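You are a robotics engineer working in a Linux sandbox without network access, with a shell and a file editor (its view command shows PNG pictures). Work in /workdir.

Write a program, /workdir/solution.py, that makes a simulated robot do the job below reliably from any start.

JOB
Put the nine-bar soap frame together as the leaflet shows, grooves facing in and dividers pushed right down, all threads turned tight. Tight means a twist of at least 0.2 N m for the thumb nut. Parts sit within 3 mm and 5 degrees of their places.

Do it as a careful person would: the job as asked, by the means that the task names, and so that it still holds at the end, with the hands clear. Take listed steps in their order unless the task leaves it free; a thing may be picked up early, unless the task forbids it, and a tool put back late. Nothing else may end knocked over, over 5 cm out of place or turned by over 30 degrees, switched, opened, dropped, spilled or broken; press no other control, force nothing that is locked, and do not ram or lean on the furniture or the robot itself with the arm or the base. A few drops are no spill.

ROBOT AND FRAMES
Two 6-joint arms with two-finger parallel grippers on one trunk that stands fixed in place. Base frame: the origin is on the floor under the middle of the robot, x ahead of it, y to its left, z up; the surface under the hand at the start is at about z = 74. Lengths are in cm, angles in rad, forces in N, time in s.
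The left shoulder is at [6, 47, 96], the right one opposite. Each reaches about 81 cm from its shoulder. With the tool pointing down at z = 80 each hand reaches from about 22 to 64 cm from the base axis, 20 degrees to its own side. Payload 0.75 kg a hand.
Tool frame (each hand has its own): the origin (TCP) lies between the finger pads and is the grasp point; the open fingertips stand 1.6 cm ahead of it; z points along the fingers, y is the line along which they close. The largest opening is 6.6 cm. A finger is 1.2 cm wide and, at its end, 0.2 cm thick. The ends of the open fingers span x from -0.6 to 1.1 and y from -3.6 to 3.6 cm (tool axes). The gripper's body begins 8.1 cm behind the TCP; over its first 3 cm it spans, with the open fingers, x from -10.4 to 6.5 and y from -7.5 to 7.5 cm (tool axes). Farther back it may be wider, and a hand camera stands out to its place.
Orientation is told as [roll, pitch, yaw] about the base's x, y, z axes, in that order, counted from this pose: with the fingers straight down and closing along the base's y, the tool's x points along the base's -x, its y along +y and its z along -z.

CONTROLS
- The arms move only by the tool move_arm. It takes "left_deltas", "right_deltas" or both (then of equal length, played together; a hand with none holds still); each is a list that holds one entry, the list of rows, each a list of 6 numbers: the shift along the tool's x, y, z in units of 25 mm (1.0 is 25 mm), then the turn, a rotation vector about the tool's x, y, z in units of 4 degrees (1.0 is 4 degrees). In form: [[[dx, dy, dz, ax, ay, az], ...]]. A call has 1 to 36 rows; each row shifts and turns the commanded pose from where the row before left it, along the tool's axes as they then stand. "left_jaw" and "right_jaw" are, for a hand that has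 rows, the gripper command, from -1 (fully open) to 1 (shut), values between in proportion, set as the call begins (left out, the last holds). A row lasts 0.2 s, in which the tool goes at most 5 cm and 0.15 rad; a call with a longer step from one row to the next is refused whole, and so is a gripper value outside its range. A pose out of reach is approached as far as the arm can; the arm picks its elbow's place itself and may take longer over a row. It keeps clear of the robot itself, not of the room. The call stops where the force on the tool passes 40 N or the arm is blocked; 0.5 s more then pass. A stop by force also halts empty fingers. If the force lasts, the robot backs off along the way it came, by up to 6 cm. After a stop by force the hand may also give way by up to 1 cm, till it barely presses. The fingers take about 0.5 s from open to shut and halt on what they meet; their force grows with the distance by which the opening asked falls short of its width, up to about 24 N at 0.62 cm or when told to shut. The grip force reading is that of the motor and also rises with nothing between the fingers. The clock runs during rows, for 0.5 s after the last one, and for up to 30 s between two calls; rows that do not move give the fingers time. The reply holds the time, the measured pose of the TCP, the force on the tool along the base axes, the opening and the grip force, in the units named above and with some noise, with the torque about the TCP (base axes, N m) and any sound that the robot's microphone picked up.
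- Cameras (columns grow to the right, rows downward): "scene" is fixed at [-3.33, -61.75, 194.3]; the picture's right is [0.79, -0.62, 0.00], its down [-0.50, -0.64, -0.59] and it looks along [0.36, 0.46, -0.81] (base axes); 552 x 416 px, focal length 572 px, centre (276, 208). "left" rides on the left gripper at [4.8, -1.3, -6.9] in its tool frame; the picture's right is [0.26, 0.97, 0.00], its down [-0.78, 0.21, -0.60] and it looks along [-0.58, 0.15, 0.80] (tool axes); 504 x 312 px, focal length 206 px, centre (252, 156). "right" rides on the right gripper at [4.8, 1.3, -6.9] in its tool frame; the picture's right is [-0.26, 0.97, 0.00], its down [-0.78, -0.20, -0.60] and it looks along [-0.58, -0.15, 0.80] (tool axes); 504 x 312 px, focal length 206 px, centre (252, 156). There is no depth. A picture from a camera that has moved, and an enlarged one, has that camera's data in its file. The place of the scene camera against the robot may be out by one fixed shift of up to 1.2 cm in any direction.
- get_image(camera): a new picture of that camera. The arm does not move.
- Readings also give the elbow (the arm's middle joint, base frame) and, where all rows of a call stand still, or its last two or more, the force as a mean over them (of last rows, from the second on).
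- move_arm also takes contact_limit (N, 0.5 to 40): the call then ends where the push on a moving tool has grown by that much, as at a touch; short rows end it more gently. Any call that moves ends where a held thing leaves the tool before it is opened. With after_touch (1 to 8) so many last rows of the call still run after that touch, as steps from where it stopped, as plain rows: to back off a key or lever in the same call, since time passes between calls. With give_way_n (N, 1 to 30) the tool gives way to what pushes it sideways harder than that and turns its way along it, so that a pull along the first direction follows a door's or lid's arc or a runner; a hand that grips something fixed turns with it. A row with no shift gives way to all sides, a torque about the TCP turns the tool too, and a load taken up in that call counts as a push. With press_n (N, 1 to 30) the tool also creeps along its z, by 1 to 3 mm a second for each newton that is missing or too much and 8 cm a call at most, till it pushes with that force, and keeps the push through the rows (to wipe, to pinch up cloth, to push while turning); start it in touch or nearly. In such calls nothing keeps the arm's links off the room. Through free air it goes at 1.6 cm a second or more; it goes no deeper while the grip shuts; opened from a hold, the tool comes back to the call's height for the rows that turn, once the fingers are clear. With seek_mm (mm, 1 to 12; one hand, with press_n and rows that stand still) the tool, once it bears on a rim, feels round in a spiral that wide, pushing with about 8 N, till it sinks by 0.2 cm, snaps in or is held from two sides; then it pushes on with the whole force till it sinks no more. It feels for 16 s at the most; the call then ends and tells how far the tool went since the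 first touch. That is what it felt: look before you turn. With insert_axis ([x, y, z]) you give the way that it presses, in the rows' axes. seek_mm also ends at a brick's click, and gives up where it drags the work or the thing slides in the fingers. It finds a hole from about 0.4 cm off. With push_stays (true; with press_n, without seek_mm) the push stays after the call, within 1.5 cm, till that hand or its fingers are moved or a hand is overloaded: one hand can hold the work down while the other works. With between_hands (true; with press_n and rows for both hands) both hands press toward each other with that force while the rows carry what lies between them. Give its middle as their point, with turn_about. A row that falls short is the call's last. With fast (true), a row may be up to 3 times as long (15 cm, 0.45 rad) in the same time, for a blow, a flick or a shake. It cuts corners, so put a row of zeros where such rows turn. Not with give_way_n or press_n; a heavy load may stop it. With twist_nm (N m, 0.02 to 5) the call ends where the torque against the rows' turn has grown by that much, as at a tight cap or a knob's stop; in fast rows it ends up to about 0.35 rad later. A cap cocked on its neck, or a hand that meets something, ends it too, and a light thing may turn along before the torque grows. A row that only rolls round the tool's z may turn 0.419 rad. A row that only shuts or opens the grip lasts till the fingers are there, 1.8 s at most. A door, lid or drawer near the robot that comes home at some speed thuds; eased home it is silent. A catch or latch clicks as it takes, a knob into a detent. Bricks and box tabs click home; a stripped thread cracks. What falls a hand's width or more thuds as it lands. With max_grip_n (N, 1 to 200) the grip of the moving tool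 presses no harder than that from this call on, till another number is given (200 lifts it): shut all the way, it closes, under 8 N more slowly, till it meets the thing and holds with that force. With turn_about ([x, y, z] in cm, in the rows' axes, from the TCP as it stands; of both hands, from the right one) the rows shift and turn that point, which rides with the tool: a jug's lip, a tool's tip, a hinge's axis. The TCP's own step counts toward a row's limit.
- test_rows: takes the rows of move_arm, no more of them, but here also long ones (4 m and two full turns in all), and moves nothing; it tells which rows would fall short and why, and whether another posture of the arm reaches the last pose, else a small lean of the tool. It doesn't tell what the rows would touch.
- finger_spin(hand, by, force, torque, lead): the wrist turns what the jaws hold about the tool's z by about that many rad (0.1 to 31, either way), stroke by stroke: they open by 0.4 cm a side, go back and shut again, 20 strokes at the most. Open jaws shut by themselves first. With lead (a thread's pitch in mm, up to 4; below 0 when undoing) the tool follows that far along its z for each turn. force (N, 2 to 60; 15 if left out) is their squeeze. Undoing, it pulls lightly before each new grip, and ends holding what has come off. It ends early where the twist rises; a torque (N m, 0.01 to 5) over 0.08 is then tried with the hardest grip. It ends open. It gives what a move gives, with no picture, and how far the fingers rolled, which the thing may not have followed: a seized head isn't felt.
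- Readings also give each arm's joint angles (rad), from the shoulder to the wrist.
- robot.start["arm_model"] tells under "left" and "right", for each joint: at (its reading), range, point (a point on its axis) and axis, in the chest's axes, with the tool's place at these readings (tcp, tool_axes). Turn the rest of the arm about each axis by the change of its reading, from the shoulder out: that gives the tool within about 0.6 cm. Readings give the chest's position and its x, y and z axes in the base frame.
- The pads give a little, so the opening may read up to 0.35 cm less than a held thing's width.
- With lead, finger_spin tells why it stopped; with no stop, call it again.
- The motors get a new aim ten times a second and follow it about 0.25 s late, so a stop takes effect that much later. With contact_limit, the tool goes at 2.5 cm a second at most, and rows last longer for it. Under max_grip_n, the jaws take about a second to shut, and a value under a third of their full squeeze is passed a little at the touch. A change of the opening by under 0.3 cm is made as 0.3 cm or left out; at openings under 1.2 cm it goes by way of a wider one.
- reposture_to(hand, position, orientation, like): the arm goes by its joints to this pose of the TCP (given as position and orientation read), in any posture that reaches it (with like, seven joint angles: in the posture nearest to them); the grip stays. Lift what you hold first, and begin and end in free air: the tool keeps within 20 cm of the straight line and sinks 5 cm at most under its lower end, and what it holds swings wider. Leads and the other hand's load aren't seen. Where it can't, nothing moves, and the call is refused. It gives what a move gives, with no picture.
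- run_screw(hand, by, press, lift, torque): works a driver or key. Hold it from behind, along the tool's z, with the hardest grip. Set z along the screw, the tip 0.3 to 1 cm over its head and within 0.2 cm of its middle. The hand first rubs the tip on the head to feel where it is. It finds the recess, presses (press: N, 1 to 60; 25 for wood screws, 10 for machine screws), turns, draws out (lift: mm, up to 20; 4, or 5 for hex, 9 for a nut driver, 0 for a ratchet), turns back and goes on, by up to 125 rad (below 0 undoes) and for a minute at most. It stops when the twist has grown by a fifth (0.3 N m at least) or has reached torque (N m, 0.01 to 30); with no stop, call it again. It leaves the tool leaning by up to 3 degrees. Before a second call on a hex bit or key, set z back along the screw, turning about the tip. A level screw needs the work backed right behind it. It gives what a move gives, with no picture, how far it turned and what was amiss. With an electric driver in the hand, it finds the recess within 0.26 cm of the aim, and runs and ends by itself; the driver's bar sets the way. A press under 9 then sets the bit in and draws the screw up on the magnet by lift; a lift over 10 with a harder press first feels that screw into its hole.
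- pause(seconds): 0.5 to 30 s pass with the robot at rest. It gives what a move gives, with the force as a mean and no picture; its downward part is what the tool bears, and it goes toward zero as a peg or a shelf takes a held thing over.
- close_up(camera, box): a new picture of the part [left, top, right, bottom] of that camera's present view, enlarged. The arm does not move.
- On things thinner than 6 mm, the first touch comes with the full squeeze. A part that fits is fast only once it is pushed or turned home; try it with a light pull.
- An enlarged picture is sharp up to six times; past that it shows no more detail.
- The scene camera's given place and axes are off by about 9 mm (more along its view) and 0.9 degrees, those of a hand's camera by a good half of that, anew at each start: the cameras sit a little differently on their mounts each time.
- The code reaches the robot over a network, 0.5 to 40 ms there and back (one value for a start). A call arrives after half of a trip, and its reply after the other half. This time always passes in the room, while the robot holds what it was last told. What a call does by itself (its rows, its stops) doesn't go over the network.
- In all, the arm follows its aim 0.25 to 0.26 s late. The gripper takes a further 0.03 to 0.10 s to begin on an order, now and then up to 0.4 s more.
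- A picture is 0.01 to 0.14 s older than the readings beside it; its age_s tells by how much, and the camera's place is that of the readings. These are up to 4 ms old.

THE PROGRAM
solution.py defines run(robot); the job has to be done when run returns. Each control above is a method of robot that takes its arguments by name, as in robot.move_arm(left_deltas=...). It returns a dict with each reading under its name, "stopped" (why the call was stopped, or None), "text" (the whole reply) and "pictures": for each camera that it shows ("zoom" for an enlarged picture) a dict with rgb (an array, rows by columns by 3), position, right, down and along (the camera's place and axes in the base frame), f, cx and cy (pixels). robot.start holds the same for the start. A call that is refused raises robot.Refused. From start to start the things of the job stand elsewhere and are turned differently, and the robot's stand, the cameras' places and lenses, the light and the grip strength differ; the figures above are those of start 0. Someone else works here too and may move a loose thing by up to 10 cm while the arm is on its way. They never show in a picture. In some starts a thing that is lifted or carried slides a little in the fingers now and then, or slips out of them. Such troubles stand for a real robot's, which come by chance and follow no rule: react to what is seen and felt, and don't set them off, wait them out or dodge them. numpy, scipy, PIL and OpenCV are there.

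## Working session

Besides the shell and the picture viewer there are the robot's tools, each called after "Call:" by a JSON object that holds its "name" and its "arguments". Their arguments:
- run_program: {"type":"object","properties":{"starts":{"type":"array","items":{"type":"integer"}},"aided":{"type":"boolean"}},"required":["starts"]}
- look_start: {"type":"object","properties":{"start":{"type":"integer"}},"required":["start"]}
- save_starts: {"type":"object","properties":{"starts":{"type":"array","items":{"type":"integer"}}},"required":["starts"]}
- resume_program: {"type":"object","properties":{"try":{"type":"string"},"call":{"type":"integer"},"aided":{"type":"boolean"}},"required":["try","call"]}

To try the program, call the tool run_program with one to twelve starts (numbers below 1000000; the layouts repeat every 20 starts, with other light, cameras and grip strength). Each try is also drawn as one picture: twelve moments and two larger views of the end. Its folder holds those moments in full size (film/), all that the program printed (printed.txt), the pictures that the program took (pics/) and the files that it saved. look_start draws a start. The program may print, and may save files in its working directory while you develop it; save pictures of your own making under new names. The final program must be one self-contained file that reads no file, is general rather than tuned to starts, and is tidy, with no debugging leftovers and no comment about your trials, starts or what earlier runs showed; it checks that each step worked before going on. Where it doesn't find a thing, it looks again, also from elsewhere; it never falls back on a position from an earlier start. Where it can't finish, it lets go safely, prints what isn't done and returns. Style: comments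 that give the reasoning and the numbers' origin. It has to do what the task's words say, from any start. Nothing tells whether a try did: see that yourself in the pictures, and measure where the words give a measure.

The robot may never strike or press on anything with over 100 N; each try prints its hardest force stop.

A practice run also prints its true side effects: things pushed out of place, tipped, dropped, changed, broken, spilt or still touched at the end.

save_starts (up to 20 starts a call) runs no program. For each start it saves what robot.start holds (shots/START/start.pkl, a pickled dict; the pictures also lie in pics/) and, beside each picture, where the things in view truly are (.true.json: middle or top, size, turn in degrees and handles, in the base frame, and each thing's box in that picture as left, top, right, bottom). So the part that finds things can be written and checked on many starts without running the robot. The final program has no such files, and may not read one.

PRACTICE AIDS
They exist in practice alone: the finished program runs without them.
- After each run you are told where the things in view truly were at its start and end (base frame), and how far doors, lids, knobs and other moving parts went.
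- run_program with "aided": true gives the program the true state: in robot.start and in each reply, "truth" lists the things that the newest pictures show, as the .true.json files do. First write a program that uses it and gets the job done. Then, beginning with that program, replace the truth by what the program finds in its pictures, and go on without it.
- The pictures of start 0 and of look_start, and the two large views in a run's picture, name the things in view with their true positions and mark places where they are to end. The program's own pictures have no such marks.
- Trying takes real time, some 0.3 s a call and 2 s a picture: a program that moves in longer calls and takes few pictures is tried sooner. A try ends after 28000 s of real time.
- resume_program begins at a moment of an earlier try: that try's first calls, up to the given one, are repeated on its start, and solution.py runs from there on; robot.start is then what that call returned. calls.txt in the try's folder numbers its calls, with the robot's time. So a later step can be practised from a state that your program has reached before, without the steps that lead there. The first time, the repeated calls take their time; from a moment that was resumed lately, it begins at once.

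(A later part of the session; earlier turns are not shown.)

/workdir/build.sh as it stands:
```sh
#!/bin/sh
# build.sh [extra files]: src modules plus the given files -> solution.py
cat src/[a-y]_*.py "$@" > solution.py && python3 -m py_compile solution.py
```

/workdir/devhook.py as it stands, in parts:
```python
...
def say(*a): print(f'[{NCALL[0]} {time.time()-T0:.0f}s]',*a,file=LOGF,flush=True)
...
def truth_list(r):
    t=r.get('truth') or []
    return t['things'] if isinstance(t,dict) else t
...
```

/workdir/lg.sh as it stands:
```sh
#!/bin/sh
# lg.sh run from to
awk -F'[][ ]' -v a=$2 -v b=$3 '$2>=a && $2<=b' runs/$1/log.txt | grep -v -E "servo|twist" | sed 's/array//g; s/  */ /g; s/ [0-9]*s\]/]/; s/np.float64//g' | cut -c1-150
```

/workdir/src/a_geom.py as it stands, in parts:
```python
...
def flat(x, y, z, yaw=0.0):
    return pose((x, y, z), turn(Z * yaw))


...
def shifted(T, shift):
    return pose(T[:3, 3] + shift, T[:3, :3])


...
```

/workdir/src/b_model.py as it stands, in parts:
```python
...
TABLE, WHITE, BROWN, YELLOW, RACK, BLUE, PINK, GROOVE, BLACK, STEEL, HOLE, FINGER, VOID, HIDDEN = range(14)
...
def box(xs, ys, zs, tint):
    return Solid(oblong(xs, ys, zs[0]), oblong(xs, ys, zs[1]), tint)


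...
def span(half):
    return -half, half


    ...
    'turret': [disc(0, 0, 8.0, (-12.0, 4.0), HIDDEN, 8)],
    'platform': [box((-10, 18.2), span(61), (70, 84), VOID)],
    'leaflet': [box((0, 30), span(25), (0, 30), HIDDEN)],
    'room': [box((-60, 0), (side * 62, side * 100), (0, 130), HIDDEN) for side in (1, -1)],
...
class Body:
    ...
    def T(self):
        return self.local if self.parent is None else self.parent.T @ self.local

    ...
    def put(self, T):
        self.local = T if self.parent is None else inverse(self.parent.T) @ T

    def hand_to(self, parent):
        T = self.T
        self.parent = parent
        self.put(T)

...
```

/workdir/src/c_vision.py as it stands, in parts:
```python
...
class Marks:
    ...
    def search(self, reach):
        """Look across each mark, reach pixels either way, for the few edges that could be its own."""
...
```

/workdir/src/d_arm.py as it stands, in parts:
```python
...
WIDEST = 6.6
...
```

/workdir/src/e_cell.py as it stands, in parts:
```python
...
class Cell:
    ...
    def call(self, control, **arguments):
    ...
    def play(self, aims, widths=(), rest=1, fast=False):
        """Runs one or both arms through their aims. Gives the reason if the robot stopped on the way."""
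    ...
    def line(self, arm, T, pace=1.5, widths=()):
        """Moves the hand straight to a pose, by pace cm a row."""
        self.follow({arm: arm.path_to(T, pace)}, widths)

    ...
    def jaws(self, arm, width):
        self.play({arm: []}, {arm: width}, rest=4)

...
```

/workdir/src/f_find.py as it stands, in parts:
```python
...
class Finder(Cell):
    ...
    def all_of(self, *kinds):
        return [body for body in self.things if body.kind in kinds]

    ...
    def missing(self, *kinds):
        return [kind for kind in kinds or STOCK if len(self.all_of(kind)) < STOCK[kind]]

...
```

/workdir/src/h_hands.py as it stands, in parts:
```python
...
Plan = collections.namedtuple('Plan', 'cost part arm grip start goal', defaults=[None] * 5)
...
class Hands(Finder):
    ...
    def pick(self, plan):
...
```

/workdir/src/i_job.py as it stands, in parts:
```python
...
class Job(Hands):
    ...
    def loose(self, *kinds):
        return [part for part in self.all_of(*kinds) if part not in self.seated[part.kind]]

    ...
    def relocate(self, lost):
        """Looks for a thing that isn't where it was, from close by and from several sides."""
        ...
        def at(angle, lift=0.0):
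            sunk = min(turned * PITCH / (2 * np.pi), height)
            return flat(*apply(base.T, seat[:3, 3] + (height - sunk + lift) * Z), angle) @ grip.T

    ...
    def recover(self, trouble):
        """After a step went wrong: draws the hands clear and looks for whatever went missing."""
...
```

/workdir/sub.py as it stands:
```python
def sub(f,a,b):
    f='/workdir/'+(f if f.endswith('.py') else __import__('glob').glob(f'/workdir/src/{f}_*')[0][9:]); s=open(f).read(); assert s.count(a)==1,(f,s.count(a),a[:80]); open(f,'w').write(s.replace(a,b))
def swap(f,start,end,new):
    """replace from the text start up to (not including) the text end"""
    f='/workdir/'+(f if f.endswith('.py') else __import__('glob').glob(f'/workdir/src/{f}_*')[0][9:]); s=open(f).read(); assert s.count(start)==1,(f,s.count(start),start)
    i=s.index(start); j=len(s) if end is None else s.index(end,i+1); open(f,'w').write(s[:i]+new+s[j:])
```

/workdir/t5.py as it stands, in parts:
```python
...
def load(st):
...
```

```bash
cd /workdir && cat > /tmp/p.py <<'E'
import pickle,glob
for fn in sorted(glob.glob('/workdir/runs/03[1-5]*/replies.pkl')):
    f=open(fn,'rb')
    while True:
        try: n,c,k,r=pickle.load(f)
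        except EOFError: break
        if 'out of reach' in r.get('text',''):
            print(fn[14:27],n,[l[:260] for l in r['text'].split('\n') if 'reach' in l],[ (s,r[s+'_position'],r[s+'_orientation'],r[s+'_joint angles']) for s in ('left','right') if s+'_deltas' in k])
E
python3 - < /tmp/p.py; ./lg.sh 035_start213 105 135; ./lg.sh 035_start216 60 110;
```

```text
031_start122/ 520 ["right hand out of reach, approached as far as the arm can: row 1 (row 1: the arm can't take that pose from this posture; short by 0.0 cm and 0.07 rad)"] [('right', [45.56, -13.75, 83.22], [0.007, -0.037, 0.871], [0.693, 0.686, 0.0, 1.307, 0.014, 1.114, -0.185])]
032_start150/ 539 ['left hand out of reach, approached as far as the arm can: row 6 (row 6: joint 5 at its end (1 is at the shoulder); short by 2.6 cm and 0.0 rad)'] [('left', [24.22, 7.46, 109.34], [-0.782, 0.122, 2.559], [1.395, 0.593, 0.0, 0.78, -0.738, 2.189, -2.592])]
032_start150/ 540 ['left hand out of reach, approached as far as the arm can: row 1 (row 1: joint 5 at its end (1 is at the shoulder); short by 0.5 cm and 0.052 rad)'] [('left', [24.42, 7.6, 109.39], [-0.782, 0.152, 2.594], [1.388, 0.593, 0.0, 0.78, -0.744, 2.192, -2.553])]
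032_start150/ 542 ['left hand out of reach, approached as far as the arm can: row 7 (row 7: joint 6 at its end (1 is at the shoulder); short by 0.8 cm and 0.052 rad)'] [('left', [13.15, 7.99, 110.13], [-0.8, -0.246, 1.878], [1.688, 0.391, 0.0, 1.107, -0.738, 2.091, -3.054])]
032_start150/ 582 ['left hand out of reach, approached as far as the arm can: row 1 (row 1: joint 6 at its end (1 is at the shoulder); short by 2.2 cm and 0.07 rad)'] [('left', [12.86, 8.91, 110.86], [-0.799, -0.262, 1.894], [1.691, 0.374, 0.0, 1.112, -0.735, 2.124, -3.058])]
032_start150/ 585 ['left hand out of reach, approached as far as the arm can: row 4 (row 4: joint 5, 6 at its end (1 is at the shoulder); short by 1.4 cm and 0.052 rad)'] [('left', [4.94, 5.54, 112.13], [-0.761, -0.164, 1.733], [1.871, 0.469, 0.0, 0.89, -0.745, 2.159, -3.053])]
032_start150/ 586 ['left hand out of reach, approached as far as the arm can: row 10 (row 10: joint 5 at its end (1 is at the shoulder); short by 0.9 cm and 0.017 rad)'] [('left', [6.28, 3.02, 108.14], [-0.769, -0.065, 1.988], [1.805, 0.627, 0.0, 0.756, -0.705, 2.196, -2.813])]
032_start150/ 588 ['left hand out of reach, approached as far as the arm can: row 1 (row 1: joint 5 at its end (1 is at the shoulder); short by 2.6 cm and 0.087 rad)'] [('left', [5.4, 2.95, 108.16], [-0.771, -0.075, 1.951], [1.826, 0.627, 0.0, 0.756, -0.709, 2.194, -2.834])]
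032_start150/ 589 ['left hand out of reach, approached as far as the arm can: row 2 (row 2: joint 5 at its end (1 is at the shoulder); short by 1.3 cm and 0.07 rad)'] [('left', [6.05, 2.52, 107.37], [-0.766, -0.047, 2.009], [1.806, 0.651, 0.0, 0.737, -0.696, 2.192, -2.777])]
032_start150/ 592 ['left hand out of reach, approached as far as the arm can: row 1 (row 1: joint 5 at its end (1 is at the shoulder); short by 2.6 cm and 0.087 rad)'] [('left', [5.17, 2.44, 107.41], [-0.77, -0.058, 1.97], [1.827, 0.654, 0.0, 0.731, -0.703, 2.192, -2.803])]
032_start150/ 593 ['left hand out of reach, approached as far as the arm can: row 4 (row 4: joint 5 at its end (1 is at the shoulder); short by 0.8 cm and 0.07 rad)'] [('left', [7.26, 1.87, 106.62], [-0.785, 0.054, 2.133], [1.782, 0.689, 0.0, 0.703, -0.717, 2.194, -2.646])]
032_start150/ 595 ['left hand out of reach, approached as far as the arm can: row 7 (row 7: joint 6 at its end (1 is at the shoulder); short by 1.9 cm and 0.122 rad)'] [('left', [-3.49, 8.49, 107.23], [-0.716, -0.32, 1.443], [2.079, 0.412, 0.0, 1.143, -0.634, 2.063, -3.051])]
032_start150/ 596 ["left hand out of reach, approached as far as the arm can: row 3 (row 3: the arm would meet the robot's body; short by 0.7 cm and 0.035 rad)"] [('left', [-3.38, 5.98, 104.8], [-0.696, -0.187, 1.631], [2.03, 0.504, 0.0, 1.049, -0.578, 2.04, -2.84])]
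032_start150/ 598 ['left hand out of reach, approached as far as the arm can: row 3 (row 3: joint 6 at its end (1 is at the shoulder); short by 0.5 cm and 0.017 rad)'] [('left', [-10.45, 9.11, 105.8], [-0.701, -0.332, 1.3], [2.227, 0.496, 0.0, 1.054, -0.616, 2.08, -3.051])]
032_start150/ 599 ["left hand out of reach, approached as far as the arm can: row 2 (row 2: the arm would meet the robot's body; short by 0.9 cm and 0.035 rad)"] [('left', [-9.34, 8.22, 104.91], [-0.74, -0.251, 1.428], [2.196, 0.511, 0.0, 1.061, -0.621, 2.063, -2.92])]
032_start150/ 601 ['left hand out of reach, approached as far as the arm can: row 2 (row 2: joint 6 at its end (1 is at the shoulder); short by 1.1 cm and 0.052 rad)'] [('left', [-13.65, 10.71, 105.21], [-0.737, -0.351, 1.223], [2.32, 0.511, 0.0, 1.063, -0.639, 2.087, -3.049])]
032_start150/ 602 ['left hand out of reach, approached as far as the arm can: row 1 (row 1: joint 6 at its end (1 is at the shoulder); short by 0.7 cm and 0.052 rad)'] [('left', [-13.88, 11.45, 103.98], [-0.738, -0.38, 1.182], [2.34, 0.496, 0.0, 1.138, -0.632, 2.049, -3.051])]
032_start150/ 605 ['left hand out of reach, approached as far as the arm can: row 1 (row 1: joint 6 at its end (1 is at the shoulder); short by 2.7 cm and 0.14 rad)'] [('left', [-14.05, 11.73, 104.07], [-0.738, -0.379, 1.173], [2.347, 0.489, 0.0, 1.147, -0.63, 2.047, -3.051])]
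032_start150/ 606 ["left hand out of reach, approached as far as the arm can: row 4 (row 4: the arm would meet the robot's body; short by 0.7 cm and 0.07 rad)"] [('left', [-13.8, 9.96, 105.4], [-0.707, -0.293, 1.332], [2.29, 0.553, 0.0, 0.967, -0.593, 2.129, -2.96])]
032_start150/ 609 ['left hand out of reach, approached as far as the arm can: row 3 (row 3: joint 6 at its end (1 is at the shoulder); short by 1.9 cm and 0.122 rad)'] [('left', [-15.9, 13.71, 105.5], [-0.651, -0.398, 1.152], [2.377, 0.478, 0.0, 1.084, -0.548, 2.119, -3.051])]
032_start150/ 610 ["left hand out of reach, approached as far as the arm can: row 5 (row 5: the arm would meet the robot's body; short by 2.1 cm and 0.14 rad)"] [('left', [-14.71, 10.36, 104.6], [-0.646, -0.269, 1.377], [2.285, 0.557, 0.0, 0.956, -0.513, 2.124, -2.875])]
032_start150/ 612 ['left hand out of reach, approached as far as the arm can: row 3 (row 3: joint 5, 6 at its end (1 is at the shoulder); short by 2.5 cm and 0.122 rad)'] [('left', [-18.81, 13.8, 105.52], [-0.611, -0.389, 1.133], [2.41, 0.557, 0.0, 0.935, -0.518, 2.173, -3.049])]
032_start150/ 613 ['left hand out of reach, approached as far as the arm can: row 1 (row 1: joint 6 at its end (1 is at the shoulder); short by 0.8 cm and 0.052 rad)'] [('left', [-19.04, 14.45, 105.15], [-0.602, -0.391, 1.093], [2.428, 0.529, 0.0, 0.993, -0.508, 2.138, -3.049])]
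032_start150/ 615 ['left hand out of reach, approached as far as the arm can: row 1 (row 1: joint 6 at its end (1 is at the shoulder); short by 2.8 cm and 0.14 rad)'] [('left', [-19.16, 14.82, 105.25], [-0.592, -0.391, 1.077], [2.435, 0.515, 0.0, 1.009, -0.499, 2.131, -3.051])]
032_start150/ 616 ['left hand out of reach, approached as far as the arm can: row 2 (row 2: joint 6 at its end (1 is at the shoulder); short by 1.9 cm and 0.087 rad)'] [('left', [-19.29, 16.56, 103.88], [-0.565, -0.403, 0.99], [2.471, 0.45, 0.0, 1.157, -0.473, 2.042, -3.051])]
032_start150/ 619 ['left hand out of reach, approached as far as the arm can: row 1 (row 1: joint 6 at its end (1 is at the shoulder); short by 2.5 cm and 0.122 rad)'] [('left', [-19.45, 16.86, 103.98], [-0.562, -0.401, 0.979], [2.478, 0.442, 0.0, 1.164, -0.471, 2.04, -3.051])]
032_start150/ 620 ['left hand out of reach, approached as far as the arm can: row 1 (row 1: joint 6 at its end (1 is at the shoulder); short by 0.8 cm and 0.035 rad)'] [('left', [-18.11, 17.98, 103.81], [-0.541, -0.4, 0.946], [2.478, 0.363, 0.0, 1.286, -0.454, 1.983, -3.053])]
032_start150/ 622 ['left hand out of reach, approached as far as the arm can: row 1 (row 1: joint 6 at its end (1 is at the shoulder); short by 1.7 cm and 0.14 rad)'] [('left', [-18.02, 18.17, 103.85], [-0.536, -0.4, 0.941], [2.48, 0.354, 0.0, 1.297, -0.45, 1.979, -3.053])]
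032_start150/ 623 ["left hand out of reach, approached as far as the arm can: row 10 (row 10: the arm would meet the robot's body; short by 1.2 cm and 0.07 rad)"] [('left', [-15.16, 10.2, 102.95], [-0.445, -0.234, 1.473], [2.215, 0.527, 0.0, 0.993, -0.295, 2.035, -2.726])]
032_start150/ 627 ['left hand out of reach, approached as far as the arm can: row 6 (row 6: joint 6 at its end (1 is at the shoulder); short by 1.0 cm and 0.035 rad)'] [('left', [-24.97, 25.99, 107.29], [-0.441, -0.398, 0.728], [2.71, 0.361, 0.0, 1.145, -0.365, 2.108, -3.051])]
032_start150/ 628 ['left hand out of reach, approached as far as the arm can: row 1 (row 1: joint 6 at its end (1 is at the shoulder); short by 0.9 cm and 0.052 rad)'] [('left', [-24.84, 27.18, 106.82], [-0.445, -0.41, 0.691], [2.74, 0.335, 0.0, 1.204, -0.365, 2.086, -3.051])]
032_start150/ 630 ['left hand out of reach, approached as far as the arm can: row 1 (row 1: joint 6 at its end (1 is at the shoulder); short by 2.6 cm and 0.122 rad)'] [('left', [-24.88, 27.68, 106.86], [-0.442, -0.412, 0.675], [2.752, 0.325, 0.0, 1.216, -0.361, 2.082, -3.051])]
032_start150/ 631 ['left hand out of reach, approached as far as the arm can: row 2 (row 2: joint 6 at its end (1 is at the shoulder); short by 1.9 cm and 0.087 rad)'] [('left', [-24.13, 29.45, 105.8], [-0.438, -0.416, 0.606], [2.796, 0.262, 0.0, 1.346, -0.358, 2.016, -3.051])]
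032_start150/ 634 ['left hand out of reach, approached as far as the arm can: row 1 (row 1: joint 6 at its end (1 is at the shoulder); short by 2.5 cm and 0.122 rad)'] [('left', [-24.21, 29.91, 105.86], [-0.436, -0.412, 0.592], [2.81, 0.255, 0.0, 1.353, -0.356, 2.014, -3.051])]
032_start150/ 635 ['left hand out of reach, approached as far as the arm can: row 1 (row 1: joint 6 at its end (1 is at the shoulder); short by 1.9 cm and 0.035 rad)'] [('left', [-23.31, 30.26, 105.89], [-0.428, -0.407, 0.581], [2.81, 0.215, 0.0, 1.405, -0.351, 1.991, -3.051])]
032_start150/ 637 ['left hand out of reach, approached as far as the arm can: row 1 (row 1: joint 6 at its end (1 is at the shoulder); short by 1.7 cm and 0.14 rad)'] [('left', [-23.21, 30.3, 106.02], [-0.426, -0.403, 0.581], [2.808, 0.208, 0.0, 1.408, -0.349, 1.991, -3.051])]
032_start150/ 638 ['left hand out of reach, approached as far as the arm can: row 1 (row 1: joint 6 at its end (1 is at the shoulder); short by 2.1 cm and 0.052 rad)'] [('left', [-22.94, 30.41, 105.88], [-0.424, -0.408, 0.579], [2.808, 0.202, 0.0, 1.422, -0.347, 1.988, -3.051])]
032_start150/ 640 ['left hand out of reach, approached as far as the arm can: row 1 (row 1: joint 6 at its end (1 is at the shoulder); short by 1.7 cm and 0.14 rad)'] [('left', [-22.88, 30.46, 105.84], [-0.421, -0.405, 0.574], [2.81, 0.195, 0.0, 1.431, -0.346, 1.981, -3.051])]
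032_start150/ 641 ['left hand out of reach, approached as far as the arm can: row 1 (row 1: joint 6 at its end (1 is at the shoulder); short by 2.2 cm and 0.052 rad)'] [('left', [-22.68, 30.54, 105.83], [-0.42, -0.405, 0.573], [2.81, 0.187, 0.0, 1.443, -0.346, 1.977, -3.051])]
033_start173/ 40 ["left hand out of reach, approached as far as the arm can: row 4 (row 4: the arm would meet the robot's body; short by 0.3 cm and 0.0 rad)"] [('left', [22.55, 32.0, 76.54], [-0.035, 0.026, -0.131], [0.698, 0.185, 0.0, 2.58, 0.115, 0.384, 0.459])]
035_start213/ 35 ["left hand out of reach, approached as far as the arm can: row 3 (row 3: the arm would meet the robot's body; short by 0.5 cm and 0.0 rad)"] [('left', [22.67, 38.1, 76.63], [-0.046, 0.01, -0.129], [0.442, 0.119, 0.0, 2.707, 0.152, 0.316, 0.166])]
[106] judged {base: ([ 0.87, 0.82, 375. ]), side: ([ 0.87, 0.85, 310. ])}
[106] check False [0.05 0.09 0.03 0.05 0.05 0.02]
[106] seated side [0.05 0.09 0.03 0.05 0.05 0.02] TRUE [24.3, -1.3, 77.9] y90.0 t0
[106] checkpoint t 247.9
[106] plan side left 0.5 True [0.87 0. 4.37] [179.56 0. -12.56]
[108] judged {base: ([ 0.96, 0.92, 168. ]), side: ([ 0.94, 0.76, 71. ])}
[108] grooves 0.0 0
[110] judged {base: ([ 0.92, 0.89, 168. ]), side: ([ 0.92, 0.87, 121. ])}
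[110] grooves 0.0 0
[114] shut side 1.0 [-0.02 0.04 -0.01] [-0.17 -0.08 0.12]
[115] stopped: stopped in row 7 (left hand): the held thing left the tool; the commanded pose is now the measured one
[115] TROUBLE the arm was stopped: stopped in row 7 (left hand): the held thing left the tool; the commanded pose is now the measured one
[129] grooves 1.5 0
[129] relocated side []
[129] plan side left 0.7 True [0.56 0. 4.27] [ -0. -172. -0.]
[131] judged {side: ([ 0.97, 0.84, 71. ])}
[131] grooves 0.0 0
[133] judged {side: ([ 0.87, 0.62, 94. ])}
[133] grooves 0.0 0
[63] judged {base: ([ 0.9 , 0.88, 1364. ])}
[63] base at [38.49 -2.42 74. ] 89.40463836658182
[63] checkpoint t 134.4
[63] base goal False []
[63] plan side left 0.1 True [0.35 0. 4.25] [ 0. 180. 0.]
[67] judged {side: ([ 0.8 , 0.69, 89. ])}
[67] grooves 0.0 0
[69] judged {side: ([ 0.85, 0.7 , 128. ])}
[69] grooves 0.0 0
[72] shut side 1.0 [-0.03 -0. -0.02] [-0.02 0.02 0.02]
[75] stopped: stopped in row 7 (left hand): the held thing left the tool; the commanded pose is now the measured one
[75] TROUBLE the arm was stopped: stopped in row 7 (left hand): the held thing left the tool; the commanded pose is now the measured one
[85] grooves 1.5 2
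[85] relocated side []
[85] base goal False []
[87] judged {base: ([ 0.94, 0.88, 110. ]), side: ([ 1. , 0.89, 83. ])}
[87] grooves 1.0 0
[89] judged {base: ([ 0.93, 0.84, 109. ]), side: ([ 1. , 0.93, 104. ])}
[89] grooves 1.0 0
[92] shut side 4.53 [-0.02 0.04 -0.1 ] [0.06 0.12 0.14]
[94] stand by right 0.78 True
[99] judged {base: ([ 0.86, 0.82, 420. ]), side: ([ 0.83, 0.69, 274. ])}
[99] handover left 0.7 [-1.64 -1.83 2.3 ] [-89.73 8.14 -8.46] [2.35 0. 4.25] [ 0. 180. 0.] [31.41 8.81 94.37] [-26.96 -46.7 112.74]
[102] judged {base: ([ 0.85, 0.78, 46. ]), side: ([ 0.79, 0.53, 119. ])}
[104] judged {base: ([ 0.81, 0.68, 45. ]), side: ([ 0.88, 0.87, 107. ])}
[109] shut side 1.0 [0.06 0.05 0.13] [-0.01 0.22 0.07]
```

```bash
cd /workdir && python3 - <<'E'
from sub import *
sub('b',"""    'platform': [box((-10, 18.2), span(61), (70, 84), VOID)],
""","""    'platform': [box((-10, 18.2), span(61), (70, 85.3), VOID)],     # with the 2 cm that the robot keeps from its top
""")
E
(OPENBLAS_NUM_THREADS=1 timeout 570 python3 dry.py 13 10 18 8 5 1 > o1.txt 2>&1 &  OPENBLAS_NUM_THREADS=1 timeout 570 python3 dry.py 7 17 4 11 0 9 > o2.txt 2>&1; wait); cat o1.txt o2.txt
```

```text
13 done 18 moves 351 81s [32.55 -0.5 ] -90 over -3.7 sL0.1 sL0.5 eR0.1 eR4.4> eL0.2 lL0.1 lL0.1 cR0.1 cR0.2 bL0.0 bL0.5 nR0.0 nR0.0 nR1.2 nL2.4
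10 done 18 moves 352 68s [32.8  2.9] -90 over 1.0 sL0.1 sL0.2 eR0.1 eR4.5> eL0.2 lL0.1 lL0.1 cR0.1 cR1.6 bL0.1 bL0.2 nR0.0 nR0.0 nL0.0 nR2.6
18 done 18 moves 367 59s [35.8 -3.2] 0 over 1.0 sL0.1 sL4.7> sR0.1 eR0.1 eR0.7 lL0.1 lL1.9 cR0.1 cR0.1 bL0.1 bL4.7> bR0.1 nR0.0 nR0.0 nR0.0 nR4.3
8 done 18 moves 366 79s [36.42 -5.  ] -10 over 2.0 sL0.1 sL4.6> sR0.1 eR0.1 eR0.3 lL0.5 lL2.3 cR0.1 cR0.1 bL0.1 bL4.6> bR0.1 nR0.0 nR0.0 nR0.1 nR2.7
5 done 18 moves 333 70s [ 32.8 -13.5] -90 over 1.0 sL3.8 sL6.4 eR0.1 eR0.1 lL2.5 lL3.9 cR0.1 cR0.1 bL1.7 bR6.1 nR0.0 nR0.0 nR0.0 nR0.8
1 done 18 moves 351 78s [37.8 -2.5] -90 over 1.0 sL0.2 sL2.4 eR0.1 eR4.7> eL0.6 lL0.4 lL0.8 cR0.1 cR0.4 bL0.0 bL2.5 nR0.0 nR0.0 nR1.2 nR11.2
7 done 18 moves 336 69s [35.8  1.2] 180 over 1.0 sL0.1 sL3.0 eR0.2 eR2.0 lL0.1 lL0.3 cR0.1 cR0.4 bL0.1 bL3.3 nR0.0 nR0.3 nR0.5 nR4.3> nL0.3
17 done 18 moves 365 79s [37.8 -2.6] -90 over 1.0 sL0.1 sL2.4 eR0.1 eR4.7> eL0.6 lL0.4 lL0.9 cR0.1 cR0.4 bL0.0 bL2.6 nR0.0 nR0.0 nR1.2 nR4.0> nL0.0
4 done 18 moves 352 67s [35.8  1.4] -180 over 1.0 sL0.1 sL2.7 eR0.2 eR2.1 lL0.1 lL0.2 cR0.0 cR0.4 bL0.1 bL4.4 nR0.0 nL0.0 nR0.3 nR4.9> nL0.8
11 done 18 moves 368 73s [37.8 -2.6] -90 over 1.0 sL0.1 sL2.4 eR0.1 eR4.7> eL0.6 lL0.4 lL0.9 cR0.1 cR0.4 bL0.1 bL4.1 nR0.0 nR0.0 nR1.2 nR4.0> nL0.0
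0 done 18 moves 351 83s [38.8  2.3] -180 over 3.0 sL0.1 sL3.6 eR0.2 eR4.0 lL0.1 lL0.4 cR0.4 cR1.4 bL0.1 bL3.4 nR0.0 nR1.1 nR1.2 nR6.6> nL0.3
9 done 18 moves 369 86s [44.66 -3.7 ] 175 over 3.0 sL0.5 sL9.1> sR0.5 eR0.1 eR4.1 lL1.8 lL5.7 cR0.1 cR1.0 bL0.4 bL7.4> bR1.7 nR0.0 nR0.6 nR1.1 nR8.4> nL4.4
```

```bash
cd /workdir && cat > /tmp/p.py <<'E'
import glob,re
n=0
for f in sorted(glob.glob('runs/0[23]*/log.txt')):
    b=int(f[5:8])
    if b<26 or b in(32,33): continue
    L=open(f).read().split('\n');n+=1;picks=0;kind=None
    for i,l in enumerate(L):
        m=re.search(r'\] shut ([a-z ]+) ',l)
        if m and m.group(1)!='base': picks+=1;kind=m.group(1);at=l.split()[0]
        if 'stopped: ' in l and 'left the tool' in l and 'TROUBLE' not in l:
            print(f[5:18],at,l.split()[0],'pick',picks,kind,re.search(r'row \d+',l).group(0))
print(n)
E
python3 - < /tmp/p.py
```

```text
028_start65/l [117 [118 pick 3 side row 6
029_start91/l [662 [665 pick 26 nut row 5
029_start91/l [746 [751 pick 29 nut row 4
030_start109/ [425 [426 pick 12 bar row 10
031_start129/ [263 [264 pick 7 long divider row 7
031_start129/ [520 [521 pick 14 bar row 10
031_start136/ [108 [109 pick 3 side row 6
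031_start136/ [433 [434 pick 12 bar row 7
031_start138/ [32 [34 pick 1 bar row 7
031_start138/ [476 [477 pick 13 bar row 8
034_start188/ [402 [404 pick 11 bar row 12
034_start194/ [176 [177 pick 5 end row 9
035_start213/ [114 [115 pick 3 side row 7
035_start216/ [72 [75 pick 2 side row 7
035_start216/ [288 [289 pick 8 end row 7
035_start218/ [130 [131 pick 4 side row 10
72
```

```bash
cd /workdir && cat drops.py resume.sh; cat exp.py | head -40; grep -n "plan nut\|checkpoint" runs/035_start202/log.txt | sed -n '14,26p' | cut -c1-100
```

```text
# ---- practice only: lets parts go on purpose, to try the recovery ----
import sys
DROP=dict(rng=None,left={},last=None,p=0.5,rows=(8,18),kinds=ORDER[:5],tighten=False,nuts=False)
_take_hold=Hands.take_hold
def take_hold(self,arm,part,grip):
    _take_hold(self,arm,part,grip);rng=DROP['rng']
    key=self.progress()
    go=rng.random()<DROP['p'] and DROP['last']!=key and part.kind in DROP['kinds']
    DROP['left'][arm.name]=int(rng.integers(*DROP['rows'])) if go else None
Hands.take_hold=take_hold
_call2=Cell.call
def call2(self,control,**k):
    names=[sys._getframe(i).f_code.co_name for i in range(1,5)]
    for arm in self.arms:
        n=DROP['left'].get(arm.name)
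        if control=='move_arm' and arm.held and n is not None and arm.name+'_deltas' in k and ('pick' in names or 'travel' in names):
            rows=k[arm.name+'_deltas'][0]
            if len(rows)<n: DROP['left'][arm.name]=n-len(rows);continue
            DROP['left'][arm.name]=None;DROP['last']=self.progress()
            _call2(self,control,**{**k,arm.name+'_deltas':[rows[:max(n,1)]]})
            say('DROP',arm.held.kind,arm.held.middle)
            still=[[[0.]*6]*3]
            _call2(self,control,**{arm.name+'_deltas':still,arm.name+'_jaw':float(np.clip(1-2*(arm.width+.9)/WIDEST,-1,1))})
            r=_call2(self,control,**{arm.name+'_deltas':still,arm.name+'_jaw':1.0})
            return {**r,'stopped':'dropped on purpose'}
    return _call2(self,control,**k)
Cell.call=call2
_relocate=Job.relocate
def relocate(self,lost):
    old=list(self.things);_relocate(self,lost)
    for b in self.things:
        if b not in old: say('FOUND',b.kind,b.middle,'x',b.T[:3,0],'z',b.T[:3,2],truth_near(self,b))
    if self.missing(lost.kind): say('NOTFOUND',[(t['centre'],t['yaw'],t['tilt']) for t in truth_list(self.last) if KIND.get(t['name'])==lost.kind])
Job.relocate=relocate
def experiment(job):
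    DROP['rng']=np.random.default_rng(int(abs(sum(job.robot.start['left_position']))*1000))
    if not DROP['tighten']: Job.tighten=lambda self,nut,seat:self.tight.append(nut)
    if not DROP['nuts']:
        step=Job.next_step;Job.next_step=lambda self:None in self.seated['bar'] and step(self)
    do_job(job)
#!/bin/sh
# resume.sh RUNDIR CALL [extra files]: build a solution that goes on from that checkpoint
f=$(printf "%s/ck%04d.bin" "$1" "$2"); shift; shift
echo "RESUME='$(base64 -w0 $f)'" > /tmp/resume_data.py
./build.sh devhook.py "$@" /tmp/resume_data.py

def trim(arm, T):
    J = arm.linkage.twists(); R = arm.hand.T[:3, :3]
    J = np.vstack([R @ J[:3], R @ J[3:]])
    miss = np.r_[T[:3, 3] - arm.hand.at, R @ step_between(arm.hand.T, T)[3:]]
    w = np.array([1, 1, 0.1, 1.0, 1.0, 10.0]); free = [0, 3, 4, 5]
    dq = np.zeros(6); dq[free] = np.linalg.lstsq(w[:, None] * J[:, free], w * miss, rcond=None)[0]
    return arm.q + dq

def experiment(job):
    rng=np.random.default_rng(0)
    for arm,k,lean in ((job.arms[1],2,27),(job.arms[1],0,0),(job.arms[0],3,35)):
        grip=Grip(0.55*Z,-Z,Y,lean*DEG,2.6,0);P=(job.base.T@SEATS['nut'][k])[:3,3]+4*Z
        T=min((flat(*P,a)@grip.T for a in np.arange(0,360,30)*DEG),key=lambda U:strain(arm,U))
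        job.travel(arm,shifted(T,2*Z));say('q',arm.joints_for(T))
        e=lambda U:' '.join(f'{v*100:4.0f}' for v in arm.hand.at-U[:3,3])
        for mode in ('full','trim'):
          for rep in range(3):
            U=shifted(T,rng.normal(size=3)*(.2,.2,0));job.line(arm,shifted(U,2*Z+rng.normal(size=3)*.3));job.line(arm,U,1.0);out=[e(U)]
            for n in range(3):
                job.follow({arm:[arm.joints_for(U) if mode=='full' else trim(arm,U)]});out.append(e(U))
            out.append('>')
            if rep==0:
                V=shifted(U,-1.0*Z);job.line(arm,V,.5);out.append(e(V))
            else:
                for n in range(1,4):
                    V=shifted(U,-.3*n*Z);job.follow({arm:[arm.joints_for(V)]});out.append(e(V))
            say(mode,' |'.join(out))
267:[440 947s] checkpoint t 742.6
268:[440 957s] plan nut right 0.0 True [0.25 0.25 2.1 ] [  68.88 -166.3    -0.  ]
286:[473 1022s] checkpoint t 799.5
287:[473 1032s] plan nut right 0.0 True [0.34 0.09 2.1 ] [  23.49 -178.46   -0.  ]
306:[508 1089s] checkpoint t 853.3
307:[508 1095s] plan nut right 1.2 True [-0.09 -0.02  2.3 ] [-21.42 162.71   3.01]
328:[539 1150s] checkpoint t 904.9
329:[539 1168s] plan nut right 4.0 False [0.34 0.09 2.1 ] [  23.49 -178.46   -0.  ]
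337:[561 1208s] checkpoint t 951.3
338:[561 1211s] plan nut left 0.0 True [-0.25 -0.25  2.1 ] [166.3   68.88   0.  ]
356:[594 1261s] checkpoint t 997.0
373:[681 1398s] checkpoint t 1174.9
391:[744 1506s] checkpoint t 1303.5
```

```bash
cd /workdir && cat > exp.py <<'E'

def experiment(job):
    rng=np.random.default_rng(1);arm=job.arms[1]
    for rep in range(16):
        options=[]
        for nut in job.loose('nut'):
            lifts=job.lifts(arm,nut)
            if lifts and nut.T[2,2]>0.5: options.append((min(lifts.values())+rng.random(),nut,next(iter(lifts))))
        if not options: break
        _,nut,grip=min(options,key=cost_of)
        try:
            job.pick(Plan(0,nut,arm,grip));h=(0,0,2.5,6)[rep%4]
            if h: job.line(arm,shifted(arm.hand.T,h*Z+rng.normal(size=3)*(1.5,1.5,0)),1.5)
            p=nut.middle
            job.play({arm:[]},{arm:arm.width+.9},rest=3);job.call('pause',seconds=1.5)
            arm.held=None;nut.hand_to(None);nut.put(flat(*nut.at[:2],74.4))
            job.jaws(arm,WIDEST);job.relocate(nut)
            new=job.all_of('nut')[-1]
            say('DROPPED from',p,'found',new.middle,new.T[:3,2],job.missing('nut'),[(t['centre'],t['tilt']) for t in truth_list(job.last) if t['name']=='thumb nut'])
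        except Trouble as t:
            say('TROUBLE',t);job.recover(t)
E
./resume.sh runs/035_start202 440 exp.py
```

```text
(no output)
```

Call:
{"name": "resume_program", "arguments": {"try": "035_start202", "call": 440, "aided": true}}

```text
start 202: the program ran to its end; ended at 1531 s after 351 calls; force stops 0; side effects: slab nut on the floor; picture: runs/036_start202/film.png
truly, at the start (base frame, cm): frame base middle [49.9, -1.2, 78.4], turned -84.0 degrees; frame side middle [54.6, 29.7, 77.1], turned -88.0 degrees; frame side middle [59.0, 29.9, 77.1], turned -88.0 degrees; frame end middle [53.8, -27.5, 77.1], turned -90.0 degrees; frame end middle [58.2, -27.5, 77.1], turned -90.0 degrees; long divider middle [47.0, 29.4, 76.9], turned -88.0 degrees; long divider middle [50.6, 29.5, 76.9], turned -88.0 degrees; cross divider middle [46.2, -27.5, 76.9], turned -90.0 degrees; cross divider middle [49.8, -27.5, 76.9], turned -90.0 degrees; clamp bar middle [42.8, 29.2, 76.2], turned -88.0 degrees; clamp bar middle [38.8, 29.1, 76.2], turned -88.0 degrees; thumb nut middle [43.1, -44.2, 74.8], turned -24.0 degrees; thumb nut middle [39.7, -25.1, 75.6], turned 90.0 degrees; thumb nut middle [39.7, -29.9, 75.6], turned 90.0 degrees; short parts rack middle [48.2, -27.5, 75.1], turned -90.0 degrees; long parts rack middle [49.0, 29.5, 75.1], turned -88.0 degrees
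truly, at the end (base frame, cm): frame base middle [38.4, -2.2, 78.4], turned -90.0 degrees; frame side middle [46.5, -2.2, 77.9], turned -90.0 degrees; frame side middle [30.4, -2.1, 77.9], turned 90.0 degrees; frame end middle [38.4, -12.7, 77.9], turned 180.0 degrees; frame end middle [38.6, 8.3, 77.9], turned 0.0 degrees; long divider middle [35.9, -2.1, 78.1], turned -91.0 degrees; long divider middle [41.0, -2.2, 78.1], turned -91.0 degrees; cross divider middle [38.5, -5.5, 78.1], turned 180.0 degrees; cross divider middle [38.5, 1.2, 78.1], turned 180.0 degrees; clamp bar middle [46.5, -2.4, 80.8], turned 90.0 degrees; clamp bar middle [30.5, -2.2, 80.8], turned -90.0 degrees; thumb nut middle [39.6, -43.7, 74.8], turned -25.0 degrees; thumb nut middle [38.1, -23.5, 75.6], turned 91.0 degrees; thumb nut middle [41.3, -28.8, 75.6], turned 88.0 degrees; long parts rack middle [48.9, 29.5, 75.1], turned -88.0 degrees; short parts rack middle [48.1, -27.5, 75.1], turned -90.0 degrees
truly, parts that move: microwave door turns from 0 (shut) to 100 (open) degrees: 0 at the start, 0 to 0 on the way, 0 at the end
] found [ 39.43 -43.59  74.84] [0.   0.01 1.  ] ['nut'] [([39.6, -43.7, 74.8], 0), ([38.1, -23.5, 75.6], 0), ([41.3, -28.8, 75.6], 0)]
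[791 697s] end
```

```bash
cd /workdir && grep -E "DROPPED|TROUBLE" runs/036_start202/log.txt | cut -c1-260
```

```text
[461 302s] DROPPED from [ 42.87 -44.01  78.26] found [ 42.93 -43.98  74.86] [0.   0.01 1.  ] [] [([43.2, -44.1, 74.8], 0), ([39.6, -25.1, 75.6], 0), ([39.6, -29.9, 75.6], 0)]
[481 324s] DROPPED from [ 39.36 -25.09  78.94] found [ 39.42 -25.    75.64] [0. 0. 1.] [] [([43.2, -44.1, 74.8], 0), ([39.7, -25.2, 75.6], 0), ([39.6, -29.9, 75.6], 0), ([31.8, -21.4, 74.8], 0)]
[501 344s] DROPPED from [ 38.09 -29.73  81.67] found [ 38.13 -29.74  75.65] [0. 0. 1.] [] [([43.2, -44.1, 74.8], 0), ([39.7, -25.2, 75.6], 0), ([38.4, -29.9, 75.6], 0), ([31.8, -21.4, 74.8], 0)]
[522 362s] DROPPED from [ 42.6  -43.92  84.33] found [ 42.62 -43.92  74.85] [0.   0.01 1.  ] [] [([42.8, -44.1, 74.8], 0), ([39.7, -25.2, 75.6], 0), ([38.4, -29.9, 75.6], 0)]
[545 384s] DROPPED from [ 31.4  -21.32  78.22] found [ 31.34 -21.3   74.83] [-0.  0.  1.] [] [([42.8, -44.1, 74.8], 0), ([39.7, -25.2, 75.6], 0), ([38.4, -29.9, 75.6], 0), ([31.6, -21.4, 74.8], 0)]
[565 403s] DROPPED from [ 42.56 -43.92  78.28] found [ 42.38 -43.82  74.87] [0. 0. 1.] [] [([42.6, -44.0, 74.8], 0), ([39.7, -25.2, 75.6], 0), ([38.4, -29.9, 75.6], 0)]
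[585 423s] DROPPED from [ 41.1  -28.78  81.47] found [ 41.1  -28.75  75.63] [-0.  0.  1.] [] [([42.6, -44.0, 74.8], 0), ([39.7, -25.2, 75.6], 0), ([41.3, -28.9, 75.6], 0), ([31.6, -21.4, 74.8], 0)]
[605 442s] DROPPED from [ 40.8  -44.71  84.28] found [ 40.85 -44.68  74.87] [0.   0.01 1.  ] [] [([41.0, -44.8, 74.8], 0), ([39.7, -25.2, 75.6], 0), ([41.3, -28.9, 75.6], 0)]
[626 463s] DROPPED from [ 31.4  -21.27  78.42] found [ 31.35 -21.3   74.83] [0. 0. 1.] [] [([41.0, -44.8, 74.8], 0), ([39.7, -25.2, 75.6], 0), ([41.3, -28.9, 75.6], 0), ([31.7, -21.4, 74.8], 0)]
[645 483s] DROPPED from [ 39.44 -25.    79.08] found [ 39.45 -25.06  75.63] [-0.  0.  1.] [] [([41.0, -44.8, 74.8], 0), ([39.7, -25.2, 75.6], 0), ([41.3, -28.9, 75.6], 0), ([31.7, -21.4, 74.8], 0)]
[666 505s] DROPPED from [ 37.81 -23.48  81.62] found [ 37.78 -23.4   75.64] [0. 0. 1.] [] [([41.0, -44.8, 74.8], 0), ([38.1, -23.5, 75.6], 0), ([41.3, -28.9, 75.6], 0), ([31.7, -21.4, 74.8], 0)]
[686 527s] DROPPED from [ 29.88 -22.86  84.48] found [ 29.84 -22.83  74.83] [0. 0. 1.] [] [([41.0, -44.8, 74.8], 0), ([38.1, -23.5, 75.6], 0), ([41.3, -28.9, 75.6], 0), ([30.1, -23.0, 74.8], 0)]
[706 546s] DROPPED from [ 41.04 -28.59  79.1 ] found [ 41.04 -28.58  75.64] [0. 0. 1.] [] [([41.0, -44.8, 74.8], 0), ([38.1, -23.5, 75.6], 0), ([41.3, -28.8, 75.6], 0), ([30.1, -23.0, 74.8], 0)]
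[725 563s] DROPPED from [ 40.99 -44.74  78.3 ] found [ 40.95 -44.73  74.86] [0. 0. 1.] [] [([41.2, -44.9, 74.8], 0), ([38.1, -23.5, 75.6], 0), ([41.3, -28.8, 75.6], 0)]
[759 655s] DROPPED from [ 27.6  -22.89  81.  ] found [ 40.95 -44.75  74.84] [ 0. -0.  1.] ['nut'] [([41.2, -44.9, 74.8], 0), ([38.1, -23.5, 75.6], 0), ([41.3, -28.8, 75.6], 0)]
[791 697s] DROPPED from [ 39.37 -43.52  84.62] found [ 39.43 -43.59  74.84] [0.   0.01 1.  ] ['nut'] [([39.6, -43.7, 74.8], 0), ([38.1, -23.5, 75.6], 0), ([41.3, -28.8, 75.6], 0)]
```

```bash
cd /workdir && cp -r src old/src_037 && ./build.sh devhook.py
```

```text
(no output)
```

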